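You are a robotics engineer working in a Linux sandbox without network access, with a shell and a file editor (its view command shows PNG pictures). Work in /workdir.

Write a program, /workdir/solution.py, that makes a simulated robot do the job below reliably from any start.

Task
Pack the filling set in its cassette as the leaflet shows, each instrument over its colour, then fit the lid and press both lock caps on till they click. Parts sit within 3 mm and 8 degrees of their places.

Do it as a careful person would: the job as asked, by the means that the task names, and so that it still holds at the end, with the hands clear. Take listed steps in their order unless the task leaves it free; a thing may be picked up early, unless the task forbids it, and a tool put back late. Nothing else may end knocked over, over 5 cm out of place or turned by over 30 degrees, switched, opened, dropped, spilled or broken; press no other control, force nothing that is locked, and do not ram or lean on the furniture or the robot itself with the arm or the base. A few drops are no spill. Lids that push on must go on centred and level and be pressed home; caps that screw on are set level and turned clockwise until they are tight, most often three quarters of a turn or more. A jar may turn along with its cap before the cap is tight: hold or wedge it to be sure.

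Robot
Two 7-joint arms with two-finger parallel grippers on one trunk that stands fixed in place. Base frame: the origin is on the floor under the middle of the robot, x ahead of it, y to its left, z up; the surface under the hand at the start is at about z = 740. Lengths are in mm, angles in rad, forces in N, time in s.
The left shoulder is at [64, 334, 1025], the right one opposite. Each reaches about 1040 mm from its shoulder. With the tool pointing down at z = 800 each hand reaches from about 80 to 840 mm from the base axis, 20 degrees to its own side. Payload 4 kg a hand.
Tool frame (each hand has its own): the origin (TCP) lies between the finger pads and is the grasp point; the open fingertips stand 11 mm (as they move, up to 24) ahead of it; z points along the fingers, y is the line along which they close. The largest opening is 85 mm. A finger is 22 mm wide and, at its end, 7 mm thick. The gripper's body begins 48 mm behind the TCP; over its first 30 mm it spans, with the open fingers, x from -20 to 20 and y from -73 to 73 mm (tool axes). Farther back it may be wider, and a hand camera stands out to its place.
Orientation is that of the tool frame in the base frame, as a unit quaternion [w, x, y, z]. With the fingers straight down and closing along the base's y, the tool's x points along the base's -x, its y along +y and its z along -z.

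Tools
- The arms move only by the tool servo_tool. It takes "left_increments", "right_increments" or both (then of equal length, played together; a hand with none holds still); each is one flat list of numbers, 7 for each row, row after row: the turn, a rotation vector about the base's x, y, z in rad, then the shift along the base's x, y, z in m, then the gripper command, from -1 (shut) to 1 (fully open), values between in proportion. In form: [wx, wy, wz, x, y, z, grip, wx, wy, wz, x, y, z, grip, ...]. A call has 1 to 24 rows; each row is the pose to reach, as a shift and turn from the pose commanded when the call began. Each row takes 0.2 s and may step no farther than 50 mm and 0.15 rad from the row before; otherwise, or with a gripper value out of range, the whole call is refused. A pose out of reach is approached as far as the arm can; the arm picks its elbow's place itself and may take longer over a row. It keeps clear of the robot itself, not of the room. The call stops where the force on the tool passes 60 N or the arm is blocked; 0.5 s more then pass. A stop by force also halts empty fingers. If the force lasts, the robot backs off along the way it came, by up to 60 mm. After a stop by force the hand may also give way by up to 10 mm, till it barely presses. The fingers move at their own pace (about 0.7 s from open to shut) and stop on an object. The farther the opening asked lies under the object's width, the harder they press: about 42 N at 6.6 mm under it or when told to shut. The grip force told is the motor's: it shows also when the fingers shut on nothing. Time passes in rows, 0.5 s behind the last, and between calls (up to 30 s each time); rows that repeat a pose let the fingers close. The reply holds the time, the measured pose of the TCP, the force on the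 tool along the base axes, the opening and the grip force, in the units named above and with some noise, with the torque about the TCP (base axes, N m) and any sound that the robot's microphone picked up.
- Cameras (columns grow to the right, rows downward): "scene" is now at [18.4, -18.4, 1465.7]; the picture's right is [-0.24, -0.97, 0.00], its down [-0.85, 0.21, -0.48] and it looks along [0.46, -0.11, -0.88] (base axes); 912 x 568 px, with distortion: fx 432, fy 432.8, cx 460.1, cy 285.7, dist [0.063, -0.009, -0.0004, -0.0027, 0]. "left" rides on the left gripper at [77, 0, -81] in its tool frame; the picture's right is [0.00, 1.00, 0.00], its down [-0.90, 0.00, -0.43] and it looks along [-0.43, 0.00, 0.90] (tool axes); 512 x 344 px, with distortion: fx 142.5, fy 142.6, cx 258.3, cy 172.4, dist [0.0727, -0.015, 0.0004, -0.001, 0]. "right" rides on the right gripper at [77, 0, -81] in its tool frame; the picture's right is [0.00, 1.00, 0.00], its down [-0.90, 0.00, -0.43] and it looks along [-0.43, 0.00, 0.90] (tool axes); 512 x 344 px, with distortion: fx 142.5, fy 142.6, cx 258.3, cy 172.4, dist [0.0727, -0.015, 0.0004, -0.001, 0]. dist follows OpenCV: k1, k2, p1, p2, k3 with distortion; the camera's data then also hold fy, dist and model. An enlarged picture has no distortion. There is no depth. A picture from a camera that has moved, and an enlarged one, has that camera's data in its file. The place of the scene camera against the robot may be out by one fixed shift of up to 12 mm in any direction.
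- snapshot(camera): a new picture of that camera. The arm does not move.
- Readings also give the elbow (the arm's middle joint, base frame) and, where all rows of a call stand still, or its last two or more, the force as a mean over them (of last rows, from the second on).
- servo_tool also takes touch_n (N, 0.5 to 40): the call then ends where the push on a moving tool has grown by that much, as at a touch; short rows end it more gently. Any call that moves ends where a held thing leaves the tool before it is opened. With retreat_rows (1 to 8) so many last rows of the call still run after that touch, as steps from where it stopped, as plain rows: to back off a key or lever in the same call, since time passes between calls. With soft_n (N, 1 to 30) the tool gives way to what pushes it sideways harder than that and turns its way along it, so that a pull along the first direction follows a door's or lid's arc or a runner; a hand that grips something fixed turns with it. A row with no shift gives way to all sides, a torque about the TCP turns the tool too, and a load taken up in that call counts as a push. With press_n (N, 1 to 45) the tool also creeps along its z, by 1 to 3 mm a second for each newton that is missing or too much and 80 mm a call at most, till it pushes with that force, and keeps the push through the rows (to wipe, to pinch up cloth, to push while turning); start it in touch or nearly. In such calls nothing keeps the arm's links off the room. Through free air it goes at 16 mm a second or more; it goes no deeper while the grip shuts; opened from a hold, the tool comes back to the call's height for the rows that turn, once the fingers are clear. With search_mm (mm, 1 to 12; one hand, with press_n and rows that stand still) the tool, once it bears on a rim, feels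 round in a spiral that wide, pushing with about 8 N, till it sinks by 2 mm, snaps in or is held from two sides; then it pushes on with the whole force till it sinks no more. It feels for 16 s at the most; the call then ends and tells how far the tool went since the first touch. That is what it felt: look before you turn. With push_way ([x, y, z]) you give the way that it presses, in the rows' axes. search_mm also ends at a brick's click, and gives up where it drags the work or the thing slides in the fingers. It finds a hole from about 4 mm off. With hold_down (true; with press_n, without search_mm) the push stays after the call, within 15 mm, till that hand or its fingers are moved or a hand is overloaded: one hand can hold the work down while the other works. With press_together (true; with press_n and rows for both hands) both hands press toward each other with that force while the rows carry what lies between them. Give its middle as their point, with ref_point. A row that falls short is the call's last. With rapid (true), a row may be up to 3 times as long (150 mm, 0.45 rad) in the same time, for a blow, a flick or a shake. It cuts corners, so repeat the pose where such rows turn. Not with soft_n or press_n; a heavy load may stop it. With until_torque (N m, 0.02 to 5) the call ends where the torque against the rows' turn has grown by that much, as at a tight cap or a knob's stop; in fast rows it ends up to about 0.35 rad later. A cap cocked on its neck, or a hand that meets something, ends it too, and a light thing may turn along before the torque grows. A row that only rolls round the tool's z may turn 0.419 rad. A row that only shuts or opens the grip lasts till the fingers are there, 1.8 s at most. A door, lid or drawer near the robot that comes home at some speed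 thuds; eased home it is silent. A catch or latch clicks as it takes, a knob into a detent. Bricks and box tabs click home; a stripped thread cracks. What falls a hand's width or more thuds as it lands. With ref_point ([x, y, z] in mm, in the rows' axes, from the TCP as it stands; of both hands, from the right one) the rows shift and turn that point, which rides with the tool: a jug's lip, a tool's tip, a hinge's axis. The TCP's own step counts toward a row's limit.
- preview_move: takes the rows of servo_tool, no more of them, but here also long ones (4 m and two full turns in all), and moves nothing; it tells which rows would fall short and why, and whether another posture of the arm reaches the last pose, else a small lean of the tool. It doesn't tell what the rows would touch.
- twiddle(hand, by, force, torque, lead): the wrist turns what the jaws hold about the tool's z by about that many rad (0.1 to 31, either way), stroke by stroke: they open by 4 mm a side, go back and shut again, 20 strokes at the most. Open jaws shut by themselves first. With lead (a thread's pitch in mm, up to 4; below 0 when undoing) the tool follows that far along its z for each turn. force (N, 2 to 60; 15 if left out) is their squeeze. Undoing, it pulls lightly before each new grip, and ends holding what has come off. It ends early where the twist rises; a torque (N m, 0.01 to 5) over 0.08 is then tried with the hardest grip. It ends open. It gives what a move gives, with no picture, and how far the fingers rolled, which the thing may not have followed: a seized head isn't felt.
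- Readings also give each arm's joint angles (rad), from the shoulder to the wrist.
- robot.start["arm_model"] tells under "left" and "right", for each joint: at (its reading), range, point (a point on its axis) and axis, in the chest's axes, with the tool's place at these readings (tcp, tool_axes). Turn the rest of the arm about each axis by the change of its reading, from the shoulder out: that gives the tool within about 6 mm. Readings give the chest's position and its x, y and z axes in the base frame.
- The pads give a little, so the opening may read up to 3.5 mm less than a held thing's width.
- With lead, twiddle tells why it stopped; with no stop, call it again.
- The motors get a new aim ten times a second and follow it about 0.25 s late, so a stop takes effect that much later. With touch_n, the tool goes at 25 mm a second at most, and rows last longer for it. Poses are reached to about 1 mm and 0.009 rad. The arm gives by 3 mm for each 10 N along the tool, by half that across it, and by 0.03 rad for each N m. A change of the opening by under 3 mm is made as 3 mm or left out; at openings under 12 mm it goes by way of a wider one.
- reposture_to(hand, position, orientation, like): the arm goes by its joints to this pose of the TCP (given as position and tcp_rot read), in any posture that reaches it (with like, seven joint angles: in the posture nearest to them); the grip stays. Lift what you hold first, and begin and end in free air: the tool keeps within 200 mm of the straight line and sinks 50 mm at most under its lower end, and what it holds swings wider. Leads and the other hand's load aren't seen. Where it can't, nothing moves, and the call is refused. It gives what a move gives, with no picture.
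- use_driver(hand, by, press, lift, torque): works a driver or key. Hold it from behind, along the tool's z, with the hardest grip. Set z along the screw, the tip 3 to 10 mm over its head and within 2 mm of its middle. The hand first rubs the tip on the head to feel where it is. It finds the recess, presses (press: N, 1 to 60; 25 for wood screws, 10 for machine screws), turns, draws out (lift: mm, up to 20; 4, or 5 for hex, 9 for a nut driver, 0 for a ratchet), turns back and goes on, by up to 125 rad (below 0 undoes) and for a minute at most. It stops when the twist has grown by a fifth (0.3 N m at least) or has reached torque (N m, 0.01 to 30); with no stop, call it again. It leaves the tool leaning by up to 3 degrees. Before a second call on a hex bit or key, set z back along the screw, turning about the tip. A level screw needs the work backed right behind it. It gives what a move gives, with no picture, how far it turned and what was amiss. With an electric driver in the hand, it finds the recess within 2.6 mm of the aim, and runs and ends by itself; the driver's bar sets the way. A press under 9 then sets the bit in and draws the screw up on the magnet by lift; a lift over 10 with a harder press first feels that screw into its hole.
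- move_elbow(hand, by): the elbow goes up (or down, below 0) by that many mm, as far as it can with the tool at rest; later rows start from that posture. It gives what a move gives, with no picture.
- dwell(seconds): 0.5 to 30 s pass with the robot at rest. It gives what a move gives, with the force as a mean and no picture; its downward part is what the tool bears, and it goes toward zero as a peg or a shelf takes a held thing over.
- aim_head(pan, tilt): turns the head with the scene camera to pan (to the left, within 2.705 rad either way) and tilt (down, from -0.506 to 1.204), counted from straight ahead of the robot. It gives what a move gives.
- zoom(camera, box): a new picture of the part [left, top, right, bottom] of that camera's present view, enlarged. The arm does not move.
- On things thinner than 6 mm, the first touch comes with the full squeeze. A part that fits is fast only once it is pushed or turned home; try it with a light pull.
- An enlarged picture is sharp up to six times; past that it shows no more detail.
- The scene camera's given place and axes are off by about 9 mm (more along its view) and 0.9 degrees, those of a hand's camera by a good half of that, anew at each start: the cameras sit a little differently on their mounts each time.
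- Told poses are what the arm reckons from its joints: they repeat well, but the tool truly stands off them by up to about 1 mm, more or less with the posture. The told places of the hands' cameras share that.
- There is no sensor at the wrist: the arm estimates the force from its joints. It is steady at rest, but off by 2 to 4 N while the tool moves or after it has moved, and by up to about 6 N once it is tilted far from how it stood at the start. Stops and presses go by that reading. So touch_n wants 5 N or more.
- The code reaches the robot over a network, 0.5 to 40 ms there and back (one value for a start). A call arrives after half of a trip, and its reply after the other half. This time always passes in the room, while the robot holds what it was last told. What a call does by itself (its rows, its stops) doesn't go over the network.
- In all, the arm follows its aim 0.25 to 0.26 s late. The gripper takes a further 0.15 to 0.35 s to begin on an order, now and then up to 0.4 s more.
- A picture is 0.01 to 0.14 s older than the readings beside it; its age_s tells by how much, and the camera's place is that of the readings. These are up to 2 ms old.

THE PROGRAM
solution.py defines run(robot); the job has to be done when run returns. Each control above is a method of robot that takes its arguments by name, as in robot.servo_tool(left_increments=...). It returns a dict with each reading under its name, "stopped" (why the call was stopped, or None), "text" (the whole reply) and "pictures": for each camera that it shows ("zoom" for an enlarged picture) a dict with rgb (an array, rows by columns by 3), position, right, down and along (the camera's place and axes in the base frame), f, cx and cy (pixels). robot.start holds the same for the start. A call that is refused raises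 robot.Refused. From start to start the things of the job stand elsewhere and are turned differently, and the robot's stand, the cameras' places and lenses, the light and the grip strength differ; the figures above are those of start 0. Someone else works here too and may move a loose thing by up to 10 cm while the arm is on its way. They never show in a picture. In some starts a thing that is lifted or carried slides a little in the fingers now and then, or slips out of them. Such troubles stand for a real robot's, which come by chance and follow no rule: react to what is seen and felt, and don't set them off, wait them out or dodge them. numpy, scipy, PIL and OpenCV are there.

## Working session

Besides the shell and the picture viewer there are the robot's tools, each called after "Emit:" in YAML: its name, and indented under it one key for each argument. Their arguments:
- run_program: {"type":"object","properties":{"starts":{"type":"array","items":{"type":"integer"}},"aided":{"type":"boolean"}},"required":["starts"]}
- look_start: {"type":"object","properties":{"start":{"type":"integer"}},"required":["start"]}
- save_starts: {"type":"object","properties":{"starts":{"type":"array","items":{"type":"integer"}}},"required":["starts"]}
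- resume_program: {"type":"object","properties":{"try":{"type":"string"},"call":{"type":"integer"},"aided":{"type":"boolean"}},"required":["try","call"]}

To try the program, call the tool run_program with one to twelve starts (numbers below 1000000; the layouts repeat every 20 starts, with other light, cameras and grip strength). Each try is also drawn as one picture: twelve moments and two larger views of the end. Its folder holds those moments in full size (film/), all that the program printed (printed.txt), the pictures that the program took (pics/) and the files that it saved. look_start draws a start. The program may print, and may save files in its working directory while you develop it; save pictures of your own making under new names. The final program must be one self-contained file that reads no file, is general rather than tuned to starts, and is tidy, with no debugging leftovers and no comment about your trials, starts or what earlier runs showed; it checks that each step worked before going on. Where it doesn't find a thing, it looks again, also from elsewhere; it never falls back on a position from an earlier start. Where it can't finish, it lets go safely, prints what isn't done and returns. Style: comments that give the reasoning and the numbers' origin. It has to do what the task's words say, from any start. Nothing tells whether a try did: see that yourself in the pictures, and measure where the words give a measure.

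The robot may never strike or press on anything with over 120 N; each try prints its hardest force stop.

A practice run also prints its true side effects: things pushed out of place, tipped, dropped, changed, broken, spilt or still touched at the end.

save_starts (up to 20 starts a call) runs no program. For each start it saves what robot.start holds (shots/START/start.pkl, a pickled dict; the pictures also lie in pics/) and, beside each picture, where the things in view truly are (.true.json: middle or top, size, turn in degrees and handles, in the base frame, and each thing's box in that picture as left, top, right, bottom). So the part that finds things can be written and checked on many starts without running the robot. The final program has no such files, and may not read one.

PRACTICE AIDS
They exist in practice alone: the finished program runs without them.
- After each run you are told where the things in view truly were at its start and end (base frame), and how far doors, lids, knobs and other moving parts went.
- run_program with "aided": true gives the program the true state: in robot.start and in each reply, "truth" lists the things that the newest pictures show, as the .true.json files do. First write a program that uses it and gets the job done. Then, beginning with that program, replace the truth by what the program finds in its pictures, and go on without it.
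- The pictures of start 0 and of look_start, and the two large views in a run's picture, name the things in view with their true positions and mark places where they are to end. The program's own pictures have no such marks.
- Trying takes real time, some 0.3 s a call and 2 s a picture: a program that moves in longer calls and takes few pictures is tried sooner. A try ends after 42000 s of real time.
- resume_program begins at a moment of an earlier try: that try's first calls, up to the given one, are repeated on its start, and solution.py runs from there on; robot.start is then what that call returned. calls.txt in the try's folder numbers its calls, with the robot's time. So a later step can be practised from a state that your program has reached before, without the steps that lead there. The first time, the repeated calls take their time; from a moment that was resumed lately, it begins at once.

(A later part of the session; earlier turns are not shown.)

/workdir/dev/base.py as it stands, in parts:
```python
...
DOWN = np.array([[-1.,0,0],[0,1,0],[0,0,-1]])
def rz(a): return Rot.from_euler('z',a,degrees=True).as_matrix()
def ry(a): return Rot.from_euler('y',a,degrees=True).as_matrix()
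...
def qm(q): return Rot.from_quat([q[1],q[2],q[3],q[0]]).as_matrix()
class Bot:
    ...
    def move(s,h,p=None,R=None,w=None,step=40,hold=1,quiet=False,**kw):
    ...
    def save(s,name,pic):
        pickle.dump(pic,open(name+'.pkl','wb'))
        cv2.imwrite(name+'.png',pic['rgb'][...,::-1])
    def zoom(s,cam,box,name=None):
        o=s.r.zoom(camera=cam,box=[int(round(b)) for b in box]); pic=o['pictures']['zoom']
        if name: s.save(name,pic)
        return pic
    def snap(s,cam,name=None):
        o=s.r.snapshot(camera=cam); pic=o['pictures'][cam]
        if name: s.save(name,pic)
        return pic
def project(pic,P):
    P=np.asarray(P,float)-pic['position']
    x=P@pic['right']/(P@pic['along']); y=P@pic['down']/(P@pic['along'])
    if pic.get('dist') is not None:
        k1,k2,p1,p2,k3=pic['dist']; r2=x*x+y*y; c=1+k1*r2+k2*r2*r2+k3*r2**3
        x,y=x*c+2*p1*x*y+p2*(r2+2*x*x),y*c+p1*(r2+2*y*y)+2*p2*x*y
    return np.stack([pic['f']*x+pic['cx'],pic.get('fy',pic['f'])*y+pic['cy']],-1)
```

View /workdir/runs/002_start11/leaf.png

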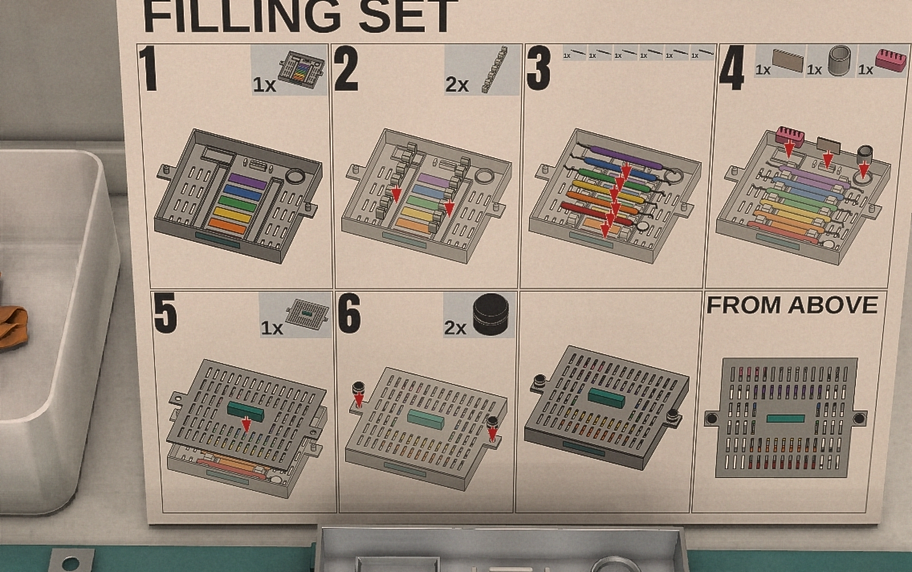

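View /workdir/runs/002_start11/leaf00.png

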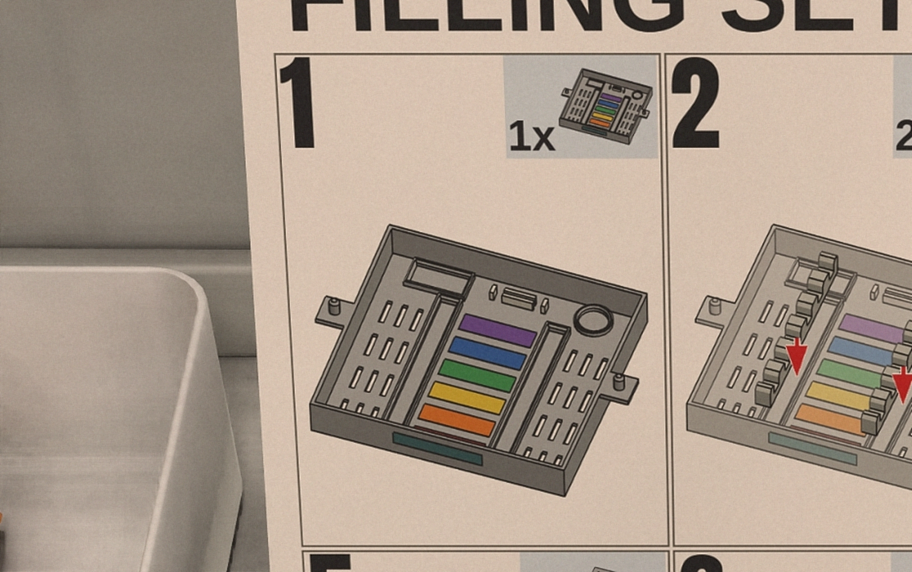

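View /workdir/runs/002_start11/leaf10.png

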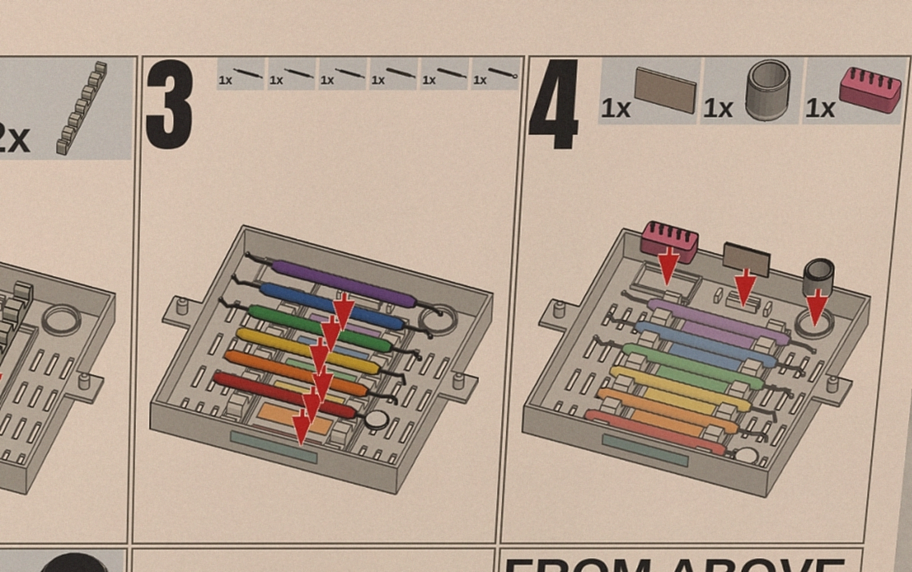

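View /workdir/runs/002_start11/cass.png

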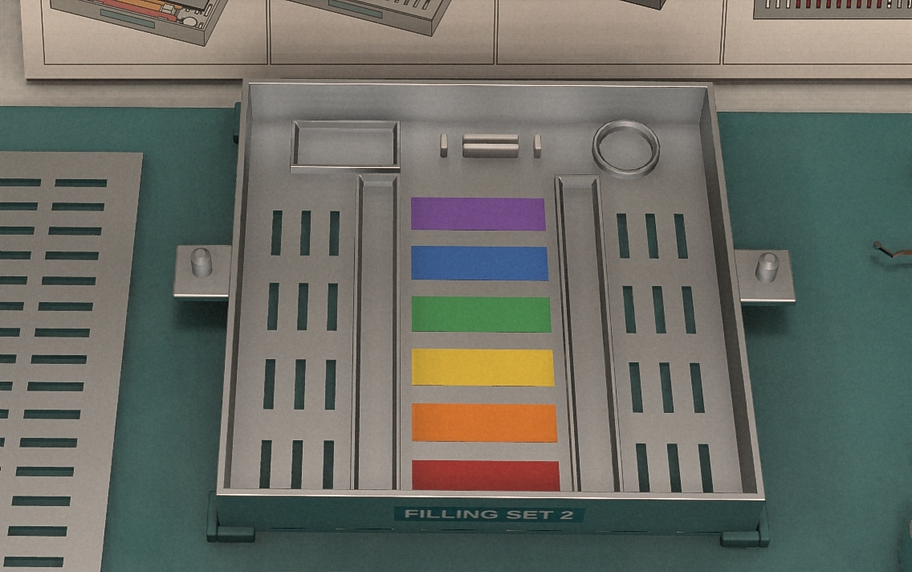

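View /workdir/runs/002_start11/parts.png

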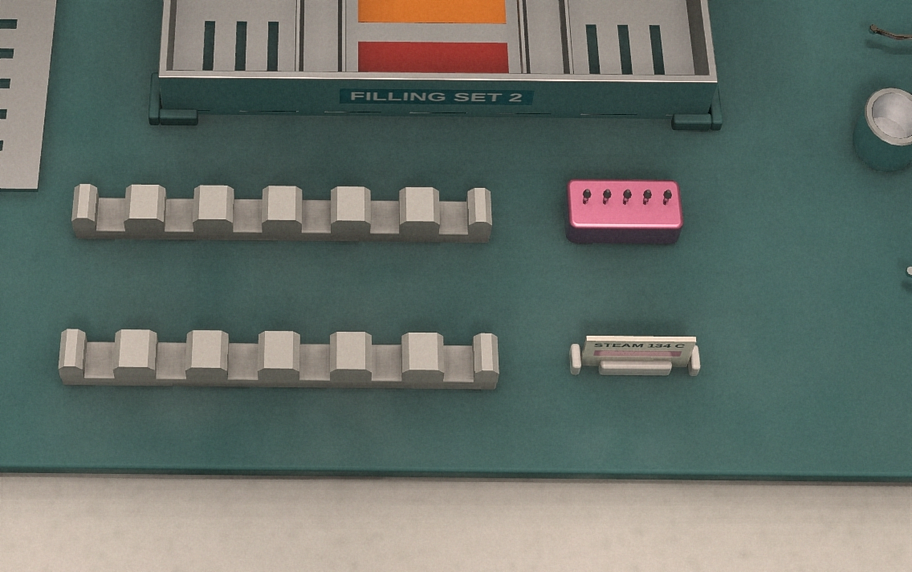

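View /workdir/runs/002_start11/ins.png

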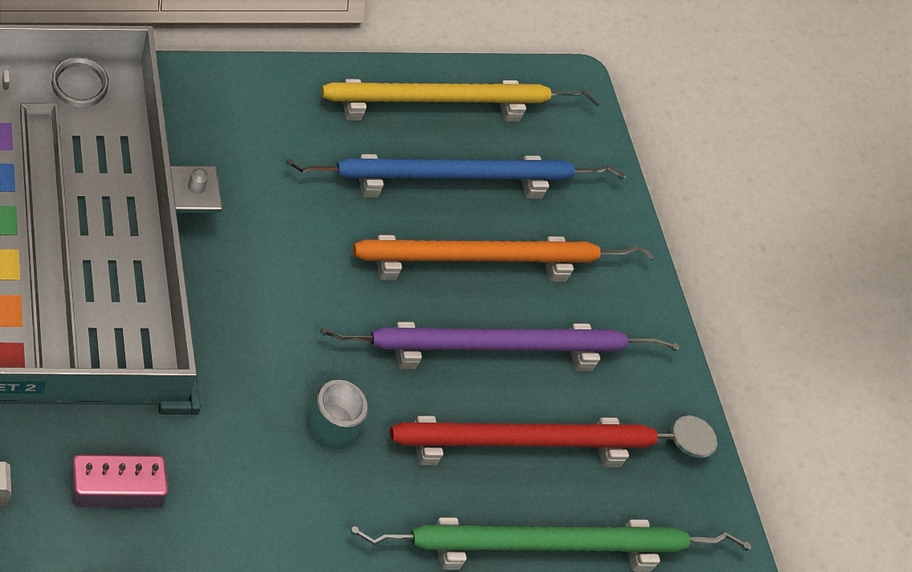

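View /workdir/runs/002_start11/lid.png

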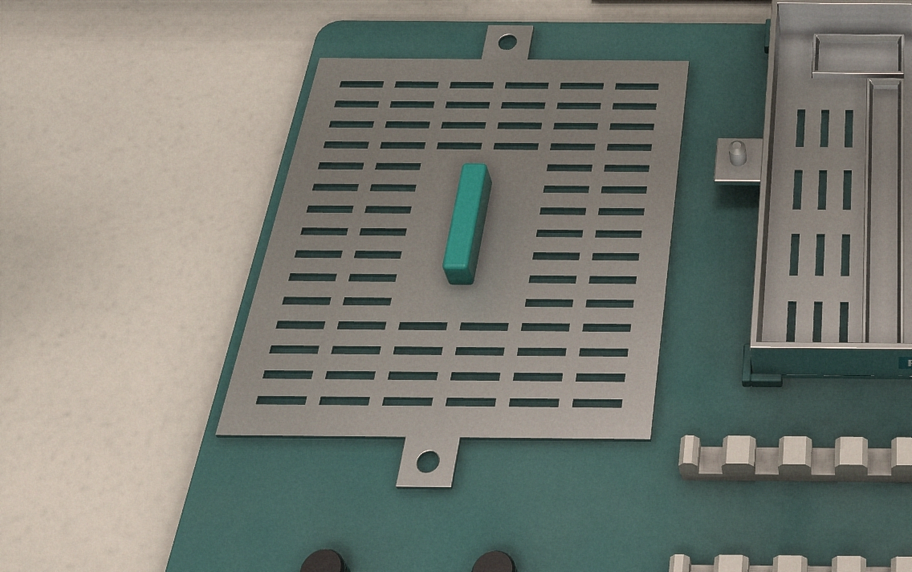

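View /workdir/runs/002_start11/film.png

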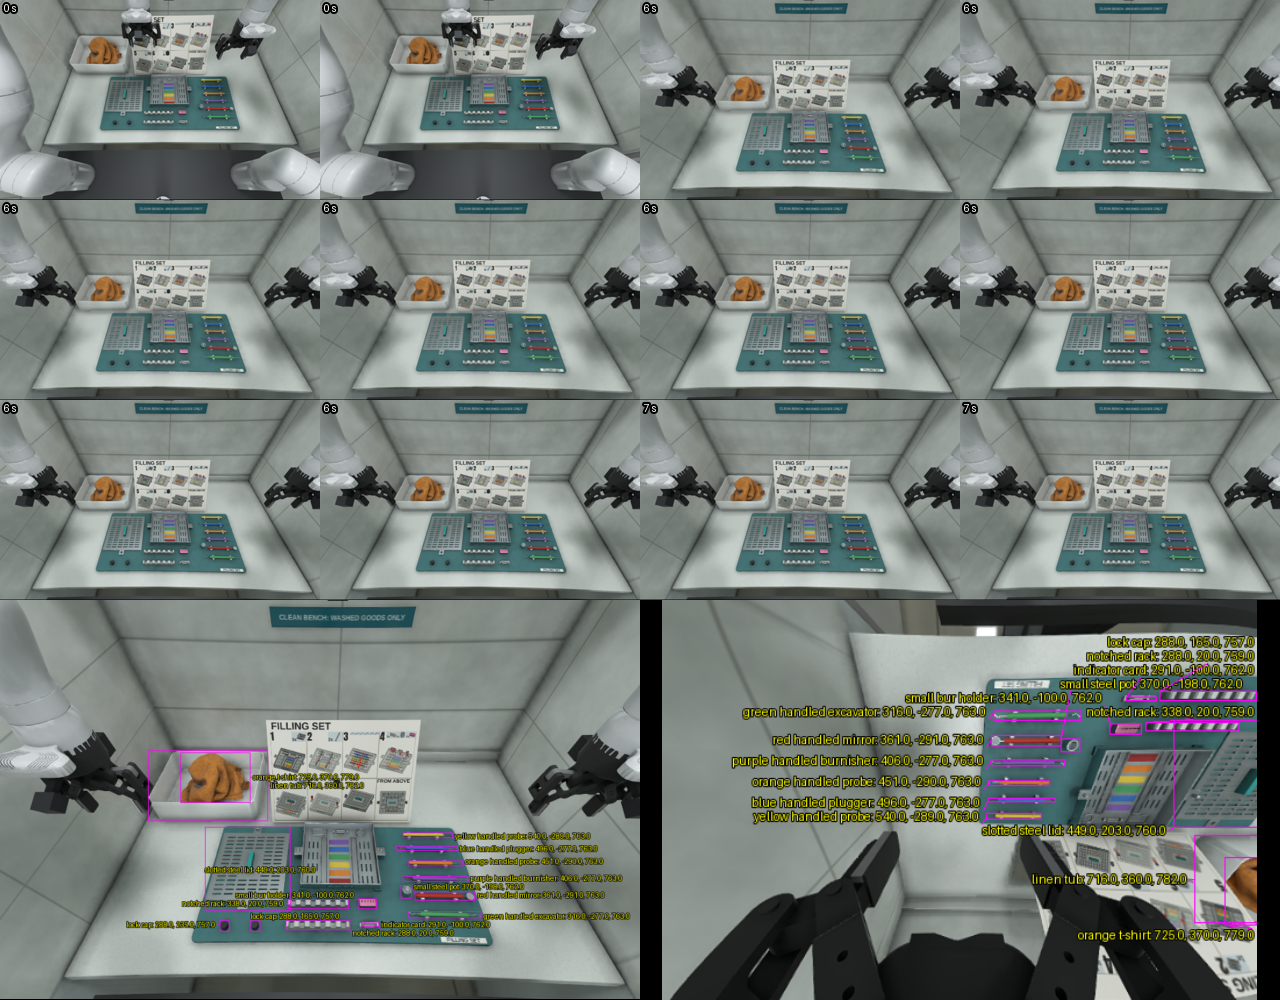

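```bash
cd /workdir; cat >> dev/base.py <<'E'
def tool(yaw,pitch=0): return rz(yaw)@DOWN@ry(pitch)
def cam_now(b,h):
    p0=b.r.start['pictures'][h]
    R0=qm(b.r.start[h+'_tcp_rot']); t0=np.array(b.r.start[h+'_position'])
    o=b.last; R=qm(o[h+'_tcp_rot']); t=np.array(o[h+'_position'])
    M=R@R0.T
    c=dict(p0); c['position']=t+M@(p0['position']-t0)
    for k in('right','down','along'): c[k]=M@p0[k]
    return c
def zoom_at(b,h,P,mag,name=None):
    c=cam_now(b,h); u=project(c,P); H,W=c['rgb'].shape[:2]
    w,hh=W/mag/2,H/mag/2
    u=np.clip(u,[w,hh],[W-w,H-hh])
    o=b.r.zoom(camera=h,box=[int(round(x)) for x in(u[0]-w,u[1]-hh,u[0]+w,u[1]+hh)])
    pic=dict(o['pictures']['zoom']); pic['tcp']=o[h+'_position']; pic['q']=o[h+'_tcp_rot']; pic['width']=o[h+'_width']; pic['hand']=h
    if name: b.save(name,pic)
    return pic
E
cat dev/base.py > solution.py; cat >> solution.py <<'E'
def run(robot):
    b=Bot(robot)
    b.move('left',[350,330,1050],tool(60))
    h='right'
    C=np.array([474,-35,752.])
    k=0
    for yaw,z,back in [(-60,900,0),(-90,880,0),(-135,900,0),(-180,860,0),(-225,880,0),(-270,900,0)]:
        R=tool(yaw)
        p=C.copy(); p[2]=z; p+=R[:,0]*-40
        b.move(h,p,R,hold=3)
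        z=zoom_at(b,h,C,2.0,f'c{k}'); k+=1
        print({k:(v if k!='rgb' else v.shape) for k,v in z.items()})
    b.snap(h,'full')
    # close looks
    for name,P,yaw,pitch in [('hold',[549,15,753],-270,0),('slot',[549,-35,753],-270,0),('ring',[549,-90,753],-270,0),('pin',[474,73,785],-270,0),
                       ('hold2',[549,15,753],-180,0),('slot2',[549,-35,753],-180,0),('ring2',[549,-90,753],-180,0),('pin2',[474,73,785],-180,0),('chan',[400,5,753],-180,0),
                       ('rack',[338,20,760],-180,0),('bur',[341,-100,760],-180,0),('card',[291,-100,760],-180,0),('pot',[370,-198,760],-180,0),('cap',[288,165,760],-180,0),
                       ('rack2',[338,20,760],-90,0),('bur2',[341,-100,760],-90,0),('card2',[291,-100,760],-90,0),('cradle',[406,-310,760],-90,0)]:
        R=tool(yaw); p=np.array(P,float); p[2]=825
        b.move(h,p,R,hold=3)
        zoom_at(b,h,P,6 if 'rack' not in name else 3,name)
    for w in (85,40,20,0):
        b.move(h,[420,-400,830],tool(-90),w=w,hold=5)
        zoom_at(b,h,b.p[h]+[0,0,-5],2.5 if w>50 else 4,f'fing{w}')
E
```

```text
(no output)
```

Emit:
run_program:
  starts: [11]
  aided: true

```text
start 11: the program crashed; ended at 5 s after 3 calls; force stops 0; side effects: none; picture: runs/003_start11/film.png
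truly, at the start (base frame, mm): small bur holder middle [341.0, -100.0, 762.0], turned -90.0 degrees; small steel pot middle [370.0, -198.0, 762.0], turned 0.0 degrees; indicator card middle [291.0, -100.0, 762.0], turned -90.0 degrees; notched rack middle [338.0, 20.0, 759.0], turned 0.0 degrees; notched rack middle [288.0, 20.0, 759.0], turned 0.0 degrees; red handled mirror middle [361.0, -291.0, 763.0], turned -90.0 degrees; orange handled probe middle [451.0, -290.0, 763.0], turned -90.0 degrees; yellow handled probe middle [540.0, -289.0, 763.0], turned -90.0 degrees; green handled excavator middle [316.0, -277.0, 763.0], turned -90.0 degrees; blue handled plugger middle [496.0, -277.0, 763.0], turned -90.0 degrees; purple handled burnisher middle [406.0, -277.0, 763.0], turned -90.0 degrees; slotted steel lid middle [449.0, 203.0, 760.0], turned 0.0 degrees; lock cap middle [288.0, 235.0, 757.0], turned -90.0 degrees; lock cap middle [288.0, 165.0, 757.0], turned -90.0 degrees; leaflet middle [692.0, -43.0, 873.0], turned -89.0 degrees; filling set cassette middle [474.0, -35.0, 771.0], turned -90.0 degrees
truly, at the end (base frame, mm): small bur holder middle [341.0, -100.0, 762.0], turned -90.0 degrees; small steel pot middle [370.0, -198.0, 762.0], turned 0.0 degrees; indicator card middle [291.0, -100.0, 762.0], turned -90.0 degrees; notched rack middle [338.0, 20.0, 759.0], turned 0.0 degrees; notched rack middle [288.0, 20.0, 759.0], turned 0.0 degrees; red handled mirror middle [361.0, -291.0, 763.0], turned -90.0 degrees; orange handled probe middle [451.0, -290.0, 763.0], turned -90.0 degrees; yellow handled probe middle [540.0, -289.0, 763.0], turned -90.0 degrees; green handled excavator middle [316.0, -277.0, 763.0], turned -90.0 degrees; blue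 handled plugger middle [496.0, -277.0, 763.0], turned -90.0 degrees; purple handled burnisher middle [406.0, -277.0, 763.0], turned -90.0 degrees; slotted steel lid middle [449.0, 203.0, 760.0], turned 0.0 degrees; lock cap middle [288.0, 235.0, 757.0], turned -90.0 degrees; lock cap middle [288.0, 165.0, 757.0], turned -90.0 degrees; filling set cassette middle [474.0, -35.0, 771.0], turned -90.0 degrees; work board middle [416.0, -35.0, 751.0], turned -90.0 degrees
left -> [ 350.  330. 1050.] got [349.4, 329.8, 1049.7] [0.0, -0.501, 0.866, -0.001] F [0.2, -0.4, -0.5] w 85.3 0.0 None t 2.3
right -> [494.  -69.6 900. ] got [493.6, -69.7, 899.9] [0.0, 0.502, 0.865, 0.001] F [1.1, 1.0, -0.5] w 85.3 0.1 None t 5.1
Traceback (most recent call last):
  File "solution.py", line 84, in run
    z=zoom_at(b,h,C,2.0,f'c{k}'); k+=1
  File "solution.py", line 71, in zoom_at
    pic=dict(o['pictures']['zoom']); pic['tcp']=o[h+'_position']; pic['q']=o[h+'_tcp_rot']; pic['width']=o[h+'_width']; pic['hand']=h
                                                ~^^^^^^^^^^^^^^^
KeyError: 'right_position'
```

```bash
cd /workdir; sed -i "s/pic=dict(o\['pictures'\]\['zoom'\]); pic/pic=dict(o['pictures']['zoom']); o=b.last; pic/" dev/base.py solution.py; grep -n "o=b.last; pic" solution.py
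```

```text
71:    pic=dict(o['pictures']['zoom']); o=b.last; pic['tcp']=o[h+'_position']; pic['q']=o[h+'_tcp_rot']; pic['width']=o[h+'_width']; pic['hand']=h
```

Emit:
run_program:
  starts: [11]

```text
start 11: the program ran to its end; ended at 63 s after 58 calls; force stops 0; side effects: none; picture: runs/004_start11/film.png
truly, at the start (base frame, mm): small bur holder middle [341.0, -100.0, 762.0], turned -90.0 degrees; small steel pot middle [370.0, -198.0, 762.0], turned 0.0 degrees; indicator card middle [291.0, -100.0, 762.0], turned -90.0 degrees; notched rack middle [338.0, 20.0, 759.0], turned 0.0 degrees; notched rack middle [288.0, 20.0, 759.0], turned 0.0 degrees; red handled mirror middle [361.0, -291.0, 763.0], turned -90.0 degrees; orange handled probe middle [451.0, -290.0, 763.0], turned -90.0 degrees; yellow handled probe middle [540.0, -289.0, 763.0], turned -90.0 degrees; green handled excavator middle [316.0, -277.0, 763.0], turned -90.0 degrees; blue handled plugger middle [496.0, -277.0, 763.0], turned -90.0 degrees; purple handled burnisher middle [406.0, -277.0, 763.0], turned -90.0 degrees; slotted steel lid middle [449.0, 203.0, 760.0], turned 0.0 degrees; lock cap middle [288.0, 235.0, 757.0], turned -90.0 degrees; lock cap middle [288.0, 165.0, 757.0], turned -90.0 degrees; leaflet middle [692.0, -43.0, 873.0], turned -89.0 degrees; filling set cassette middle [474.0, -35.0, 771.0], turned -90.0 degrees
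truly, at the end (base frame, mm): small bur holder middle [341.0, -100.0, 762.0], turned -90.0 degrees; small steel pot middle [370.0, -198.0, 762.0], turned 0.0 degrees; indicator card middle [291.0, -100.0, 762.0], turned -90.0 degrees; notched rack middle [338.0, 20.0, 759.0], turned 0.0 degrees; notched rack middle [288.0, 20.0, 759.0], turned 0.0 degrees; red handled mirror middle [361.0, -291.0, 763.0], turned -90.0 degrees; orange handled probe middle [451.0, -290.0, 763.0], turned -90.0 degrees; yellow handled probe middle [540.0, -289.0, 763.0], turned -90.0 degrees; green handled excavator middle [316.0, -277.0, 763.0], turned -90.0 degrees; blue handled plugger middle [496.0, -277.0, 763.0], turned -90.0 degrees; purple handled burnisher middle [406.0, -277.0, 763.0], turned -90.0 degrees; slotted steel lid middle [449.0, 203.0, 760.0], turned 0.0 degrees; lock cap middle [288.0, 235.0, 757.0], turned -90.0 degrees; lock cap middle [288.0, 165.0, 757.0], turned -90.0 degrees; work board middle [416.0, -35.0, 751.0], turned -90.0 degrees; filling set cassette middle [474.0, -35.0, 771.0], turned -90.0 degrees
3 0.0 None t 19.7
right -> [549. -90. 825.] got [549.0, -90.2, 825.0] [0.0, -0.706, 0.708, -0.001] F [0.1, 2.0, -1.8] w 85.3 0.0 None t 21.3
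right -> [474.  73. 825.] got [473.9, 72.8, 824.8] [0.0, -0.706, 0.708, -0.001] F [0.7, 0.6, -0.7] w 85.3 0.1 None t 23.4
right -> [549.  15. 825.] got [549.3, 14.8, 824.7] [-0.003, 1.0, -0.001, 0.0] F [-0.9, 2.3, -0.8] w 85.3 0.1 None t 27.0
right -> [549. -35. 825.] got [548.7, -35.1, 825.3] [-0.001, 1.0, -0.001, 0.0] F [0.2, 1.2, -1.2] w 85.3 0.2 None t 28.5
right -> [549. -90. 825.] got [548.9, -89.9, 825.0] [-0.001, 1.0, -0.001, 0.0] F [-0.3, 0.5, -0.1] w 85.3 0.1 None t 30.1
right -> [474.  73. 825.] got [473.4, 72.7, 825.4] [-0.001, 1.0, -0.001, 0.0] F [-2.5, -0.8, 0.6] w 85.3 0.0 None t 32.2
right -> [400.   5. 825.] got [399.9, 4.4, 824.9] [-0.001, 1.0, -0.001, 0.0] F [-1.5, 2.2, -1.7] w 85.3 0.0 None t 34.0
right -> [338.  20. 825.] got [338.0, 19.5, 824.8] [-0.001, 1.0, -0.001, 0.0] F [2.1, 0.1, -0.2] w 85.3 0.1 None t 35.5
right -> [ 341. -100.  825.] got [340.7, -100.4, 825.2] [-0.001, 1.0, -0.001, 0.0] F [0.5, 0.7, -2.1] w 85.3 0.1 None t 37.5
right -> [ 291. -100.  825.] got [290.7, -100.3, 824.9] [-0.001, 1.0, -0.001, 0.0] F [0.5, 0.9, -0.8] w 85.3 0.0 None t 39.0
right -> [ 370. -198.  825.] got [370.0, -198.6, 825.0] [-0.001, 1.0, -0.001, 0.0] F [-1.0, 1.3, 0.0] w 85.3 0.1 None t 41.0
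right -> [288. 165. 825.] got [287.8, 164.7, 825.2] [-0.001, 1.0, -0.001, 0.0] F [0.1, -1.0, -1.3] w 85.3 0.1 None t 44.1
right -> [338.  20. 825.] got [337.9, 20.3, 825.3] [-0.002, 0.707, 0.707, -0.001] F [-0.2, 1.1, -1.5] w 85.3 0.0 None t 47.7
right -> [ 341. -100.  825.] got [340.8, -100.0, 825.0] [0.001, 0.707, 0.707, -0.001] F [-0.2, 0.4, -0.9] w 85.3 0.1 None t 49.6
right -> [ 291. -100.  825.] got [290.7, -100.5, 824.7] [0.001, 0.707, 0.707, -0.001] F [0.2, 0.6, -1.5] w 85.3 0.1 None t 51.2
right -> [ 406. -310.  825.] got [406.0, -310.7, 825.0] [0.0, 0.707, 0.707, -0.001] F [0.5, 1.3, -0.8] w 85.3 0.1 None t 53.5
right -> [ 420. -400.  830.] got [419.7, -400.3, 830.0] [0.0, 0.707, 0.707, -0.001] F [0.0, 2.3, -1.4] w 85.3 0.1 None t 55.7
right -> [ 420. -400.  830.] got [419.8, -400.3, 830.1] [0.0, 0.707, 0.707, -0.001] F [-0.1, 2.3, -1.3] w 40.0 0.1 None t 58.4
right -> [ 420. -400.  830.] got [419.8, -400.3, 830.1] [0.0, 0.707, 0.707, -0.001] F [-0.1, 2.2, -1.3] w 20.0 0.0 None t 60.6
right -> [ 420. -400.  830.] got [419.8, -400.3, 830.1] [0.0, 0.707, 0.707, -0.001] F [-0.1, 2.1, -1.3] w 0.0 24.8 None t 62.9
```

```bash
cd /workdir; cat > dev/mont.py <<'E'
import sys,cv2,numpy as np,os
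# usage: mont.py out cols scale files...
out,cols,sc=sys.argv[1],int(sys.argv[2]),float(sys.argv[3]); fs=sys.argv[4:]
ims=[cv2.imread(f) for f in fs]
ims=[cv2.resize(i,None,fx=sc,fy=sc,interpolation=cv2.INTER_AREA if sc<1 else cv2.INTER_CUBIC) for i in ims]
H=max(i.shape[0] for i in ims);W=max(i.shape[1] for i in ims)
rows=(len(ims)+cols-1)//cols
M=np.zeros((H*rows,W*cols,3),np.uint8)
for k,i in enumerate(ims):
    i=i.copy(); cv2.putText(i,os.path.basename(fs[k])[:-4],(3,14),0,0.5,(0,255,255),1)
    M[k//cols*H:k//cols*H+i.shape[0],k%cols*W:k%cols*W+i.shape[1]]=i
cv2.imwrite(out,M)
E
cd runs/004_start11; head -c 1500 printed.txt; python3 ../../dev/mont.py ../../pics/m1.png 3 1 c?.png; python3 ../../dev/mont.py ../../pics/m2.png 3 1 hold.png slot.png ring.png hold2.png slot2.png ring2.png pin.png pin2.png chan.png;  python3 ../../dev/mont.py ../../pics/m3.png 3 1 rack.png bur.png card.png rack2.png bur2.png card2.png pot.png cap.png cradle.png; python3 ../../dev/mont.py ../../pics/m4.png 3 1 fing*.png full.png
```

```text
left -> [ 350.  330. 1050.] got [349.4, 329.8, 1049.7] [0.0, -0.501, 0.866, -0.001] F [0.2, -0.4, -0.5] w 85.3 0.0 None t 2.3
right -> [494.  -69.6 900. ] got [493.6, -69.7, 899.9] [0.0, 0.502, 0.865, 0.001] F [1.1, 1.0, -0.5] w 85.3 0.1 None t 5.1
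{'position': array([455.7,  -2.6, 981.6]), 'right': array([0.8671, 0.4981, 0.0033]), 'down': array([ 0.448 , -0.7829,  0.4317]), 'along': array([ 0.2176, -0.3729, -0.902 ]), 'f': 296.5, 'cx': 255.9, 'cy': 255.5, 'age_s': 0.014, 'rgb': (346, 512, 3), 'tcp': [493.6, -69.7, 899.9], 'q': [0.0, 0.502, 0.865, 0.001], 'width': 85.3, 'hand': 'right'}
right -> [474. -75. 880.] got [473.5, -74.7, 880.3] [0.0, 0.707, 0.707, -0.001] F [0.7, -0.8, 1.3] w 85.3 0.1 None t 7.0
{'position': array([474.2,   3. , 961.8]), 'right': array([1.0e+00, 1.3e-03, 9.0e-04]), 'down': array([ 7.000e-04, -9.022e-01,  4.313e-01]), 'along': array([ 0.0012, -0.4313, -0.9023]), 'f': 296.2, 'cx': 255.8, 'cy': 251.5, 'age_s': 0.031, 'rgb': (346, 512, 3), 'tcp': [473.5, -74.7, 880.3], 'q': [0.0, 0.707, 0.707, -0.001], 'width': 85.3, 'hand': 'right'}
right -> [445.7 -63.3 900. ] got [445.8, -63.2, 899.7] [-0.002, 0.924, 0.383, 0.001] F [0.5, 0.5, -0.2] w 85.3 0.1 None t 9.4
{'position': array([500.8,  -8.4, 981.9]), 'right': array([ 7.081e-01, -7.061e-01, -2.000e-04]), 'down': array([-0.6387, -0.6406,  0.4263]), 'along': array([-0.3011, -0.3018, -0.9046]), 'f': 296.5, 'cx': 255.9, 'cy': 255.5, 'age_s': 0.015, 'rgb': (346, 512, 3), 'tcp': [445.8, -63.2, 899.7], 'q': [-0.
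```

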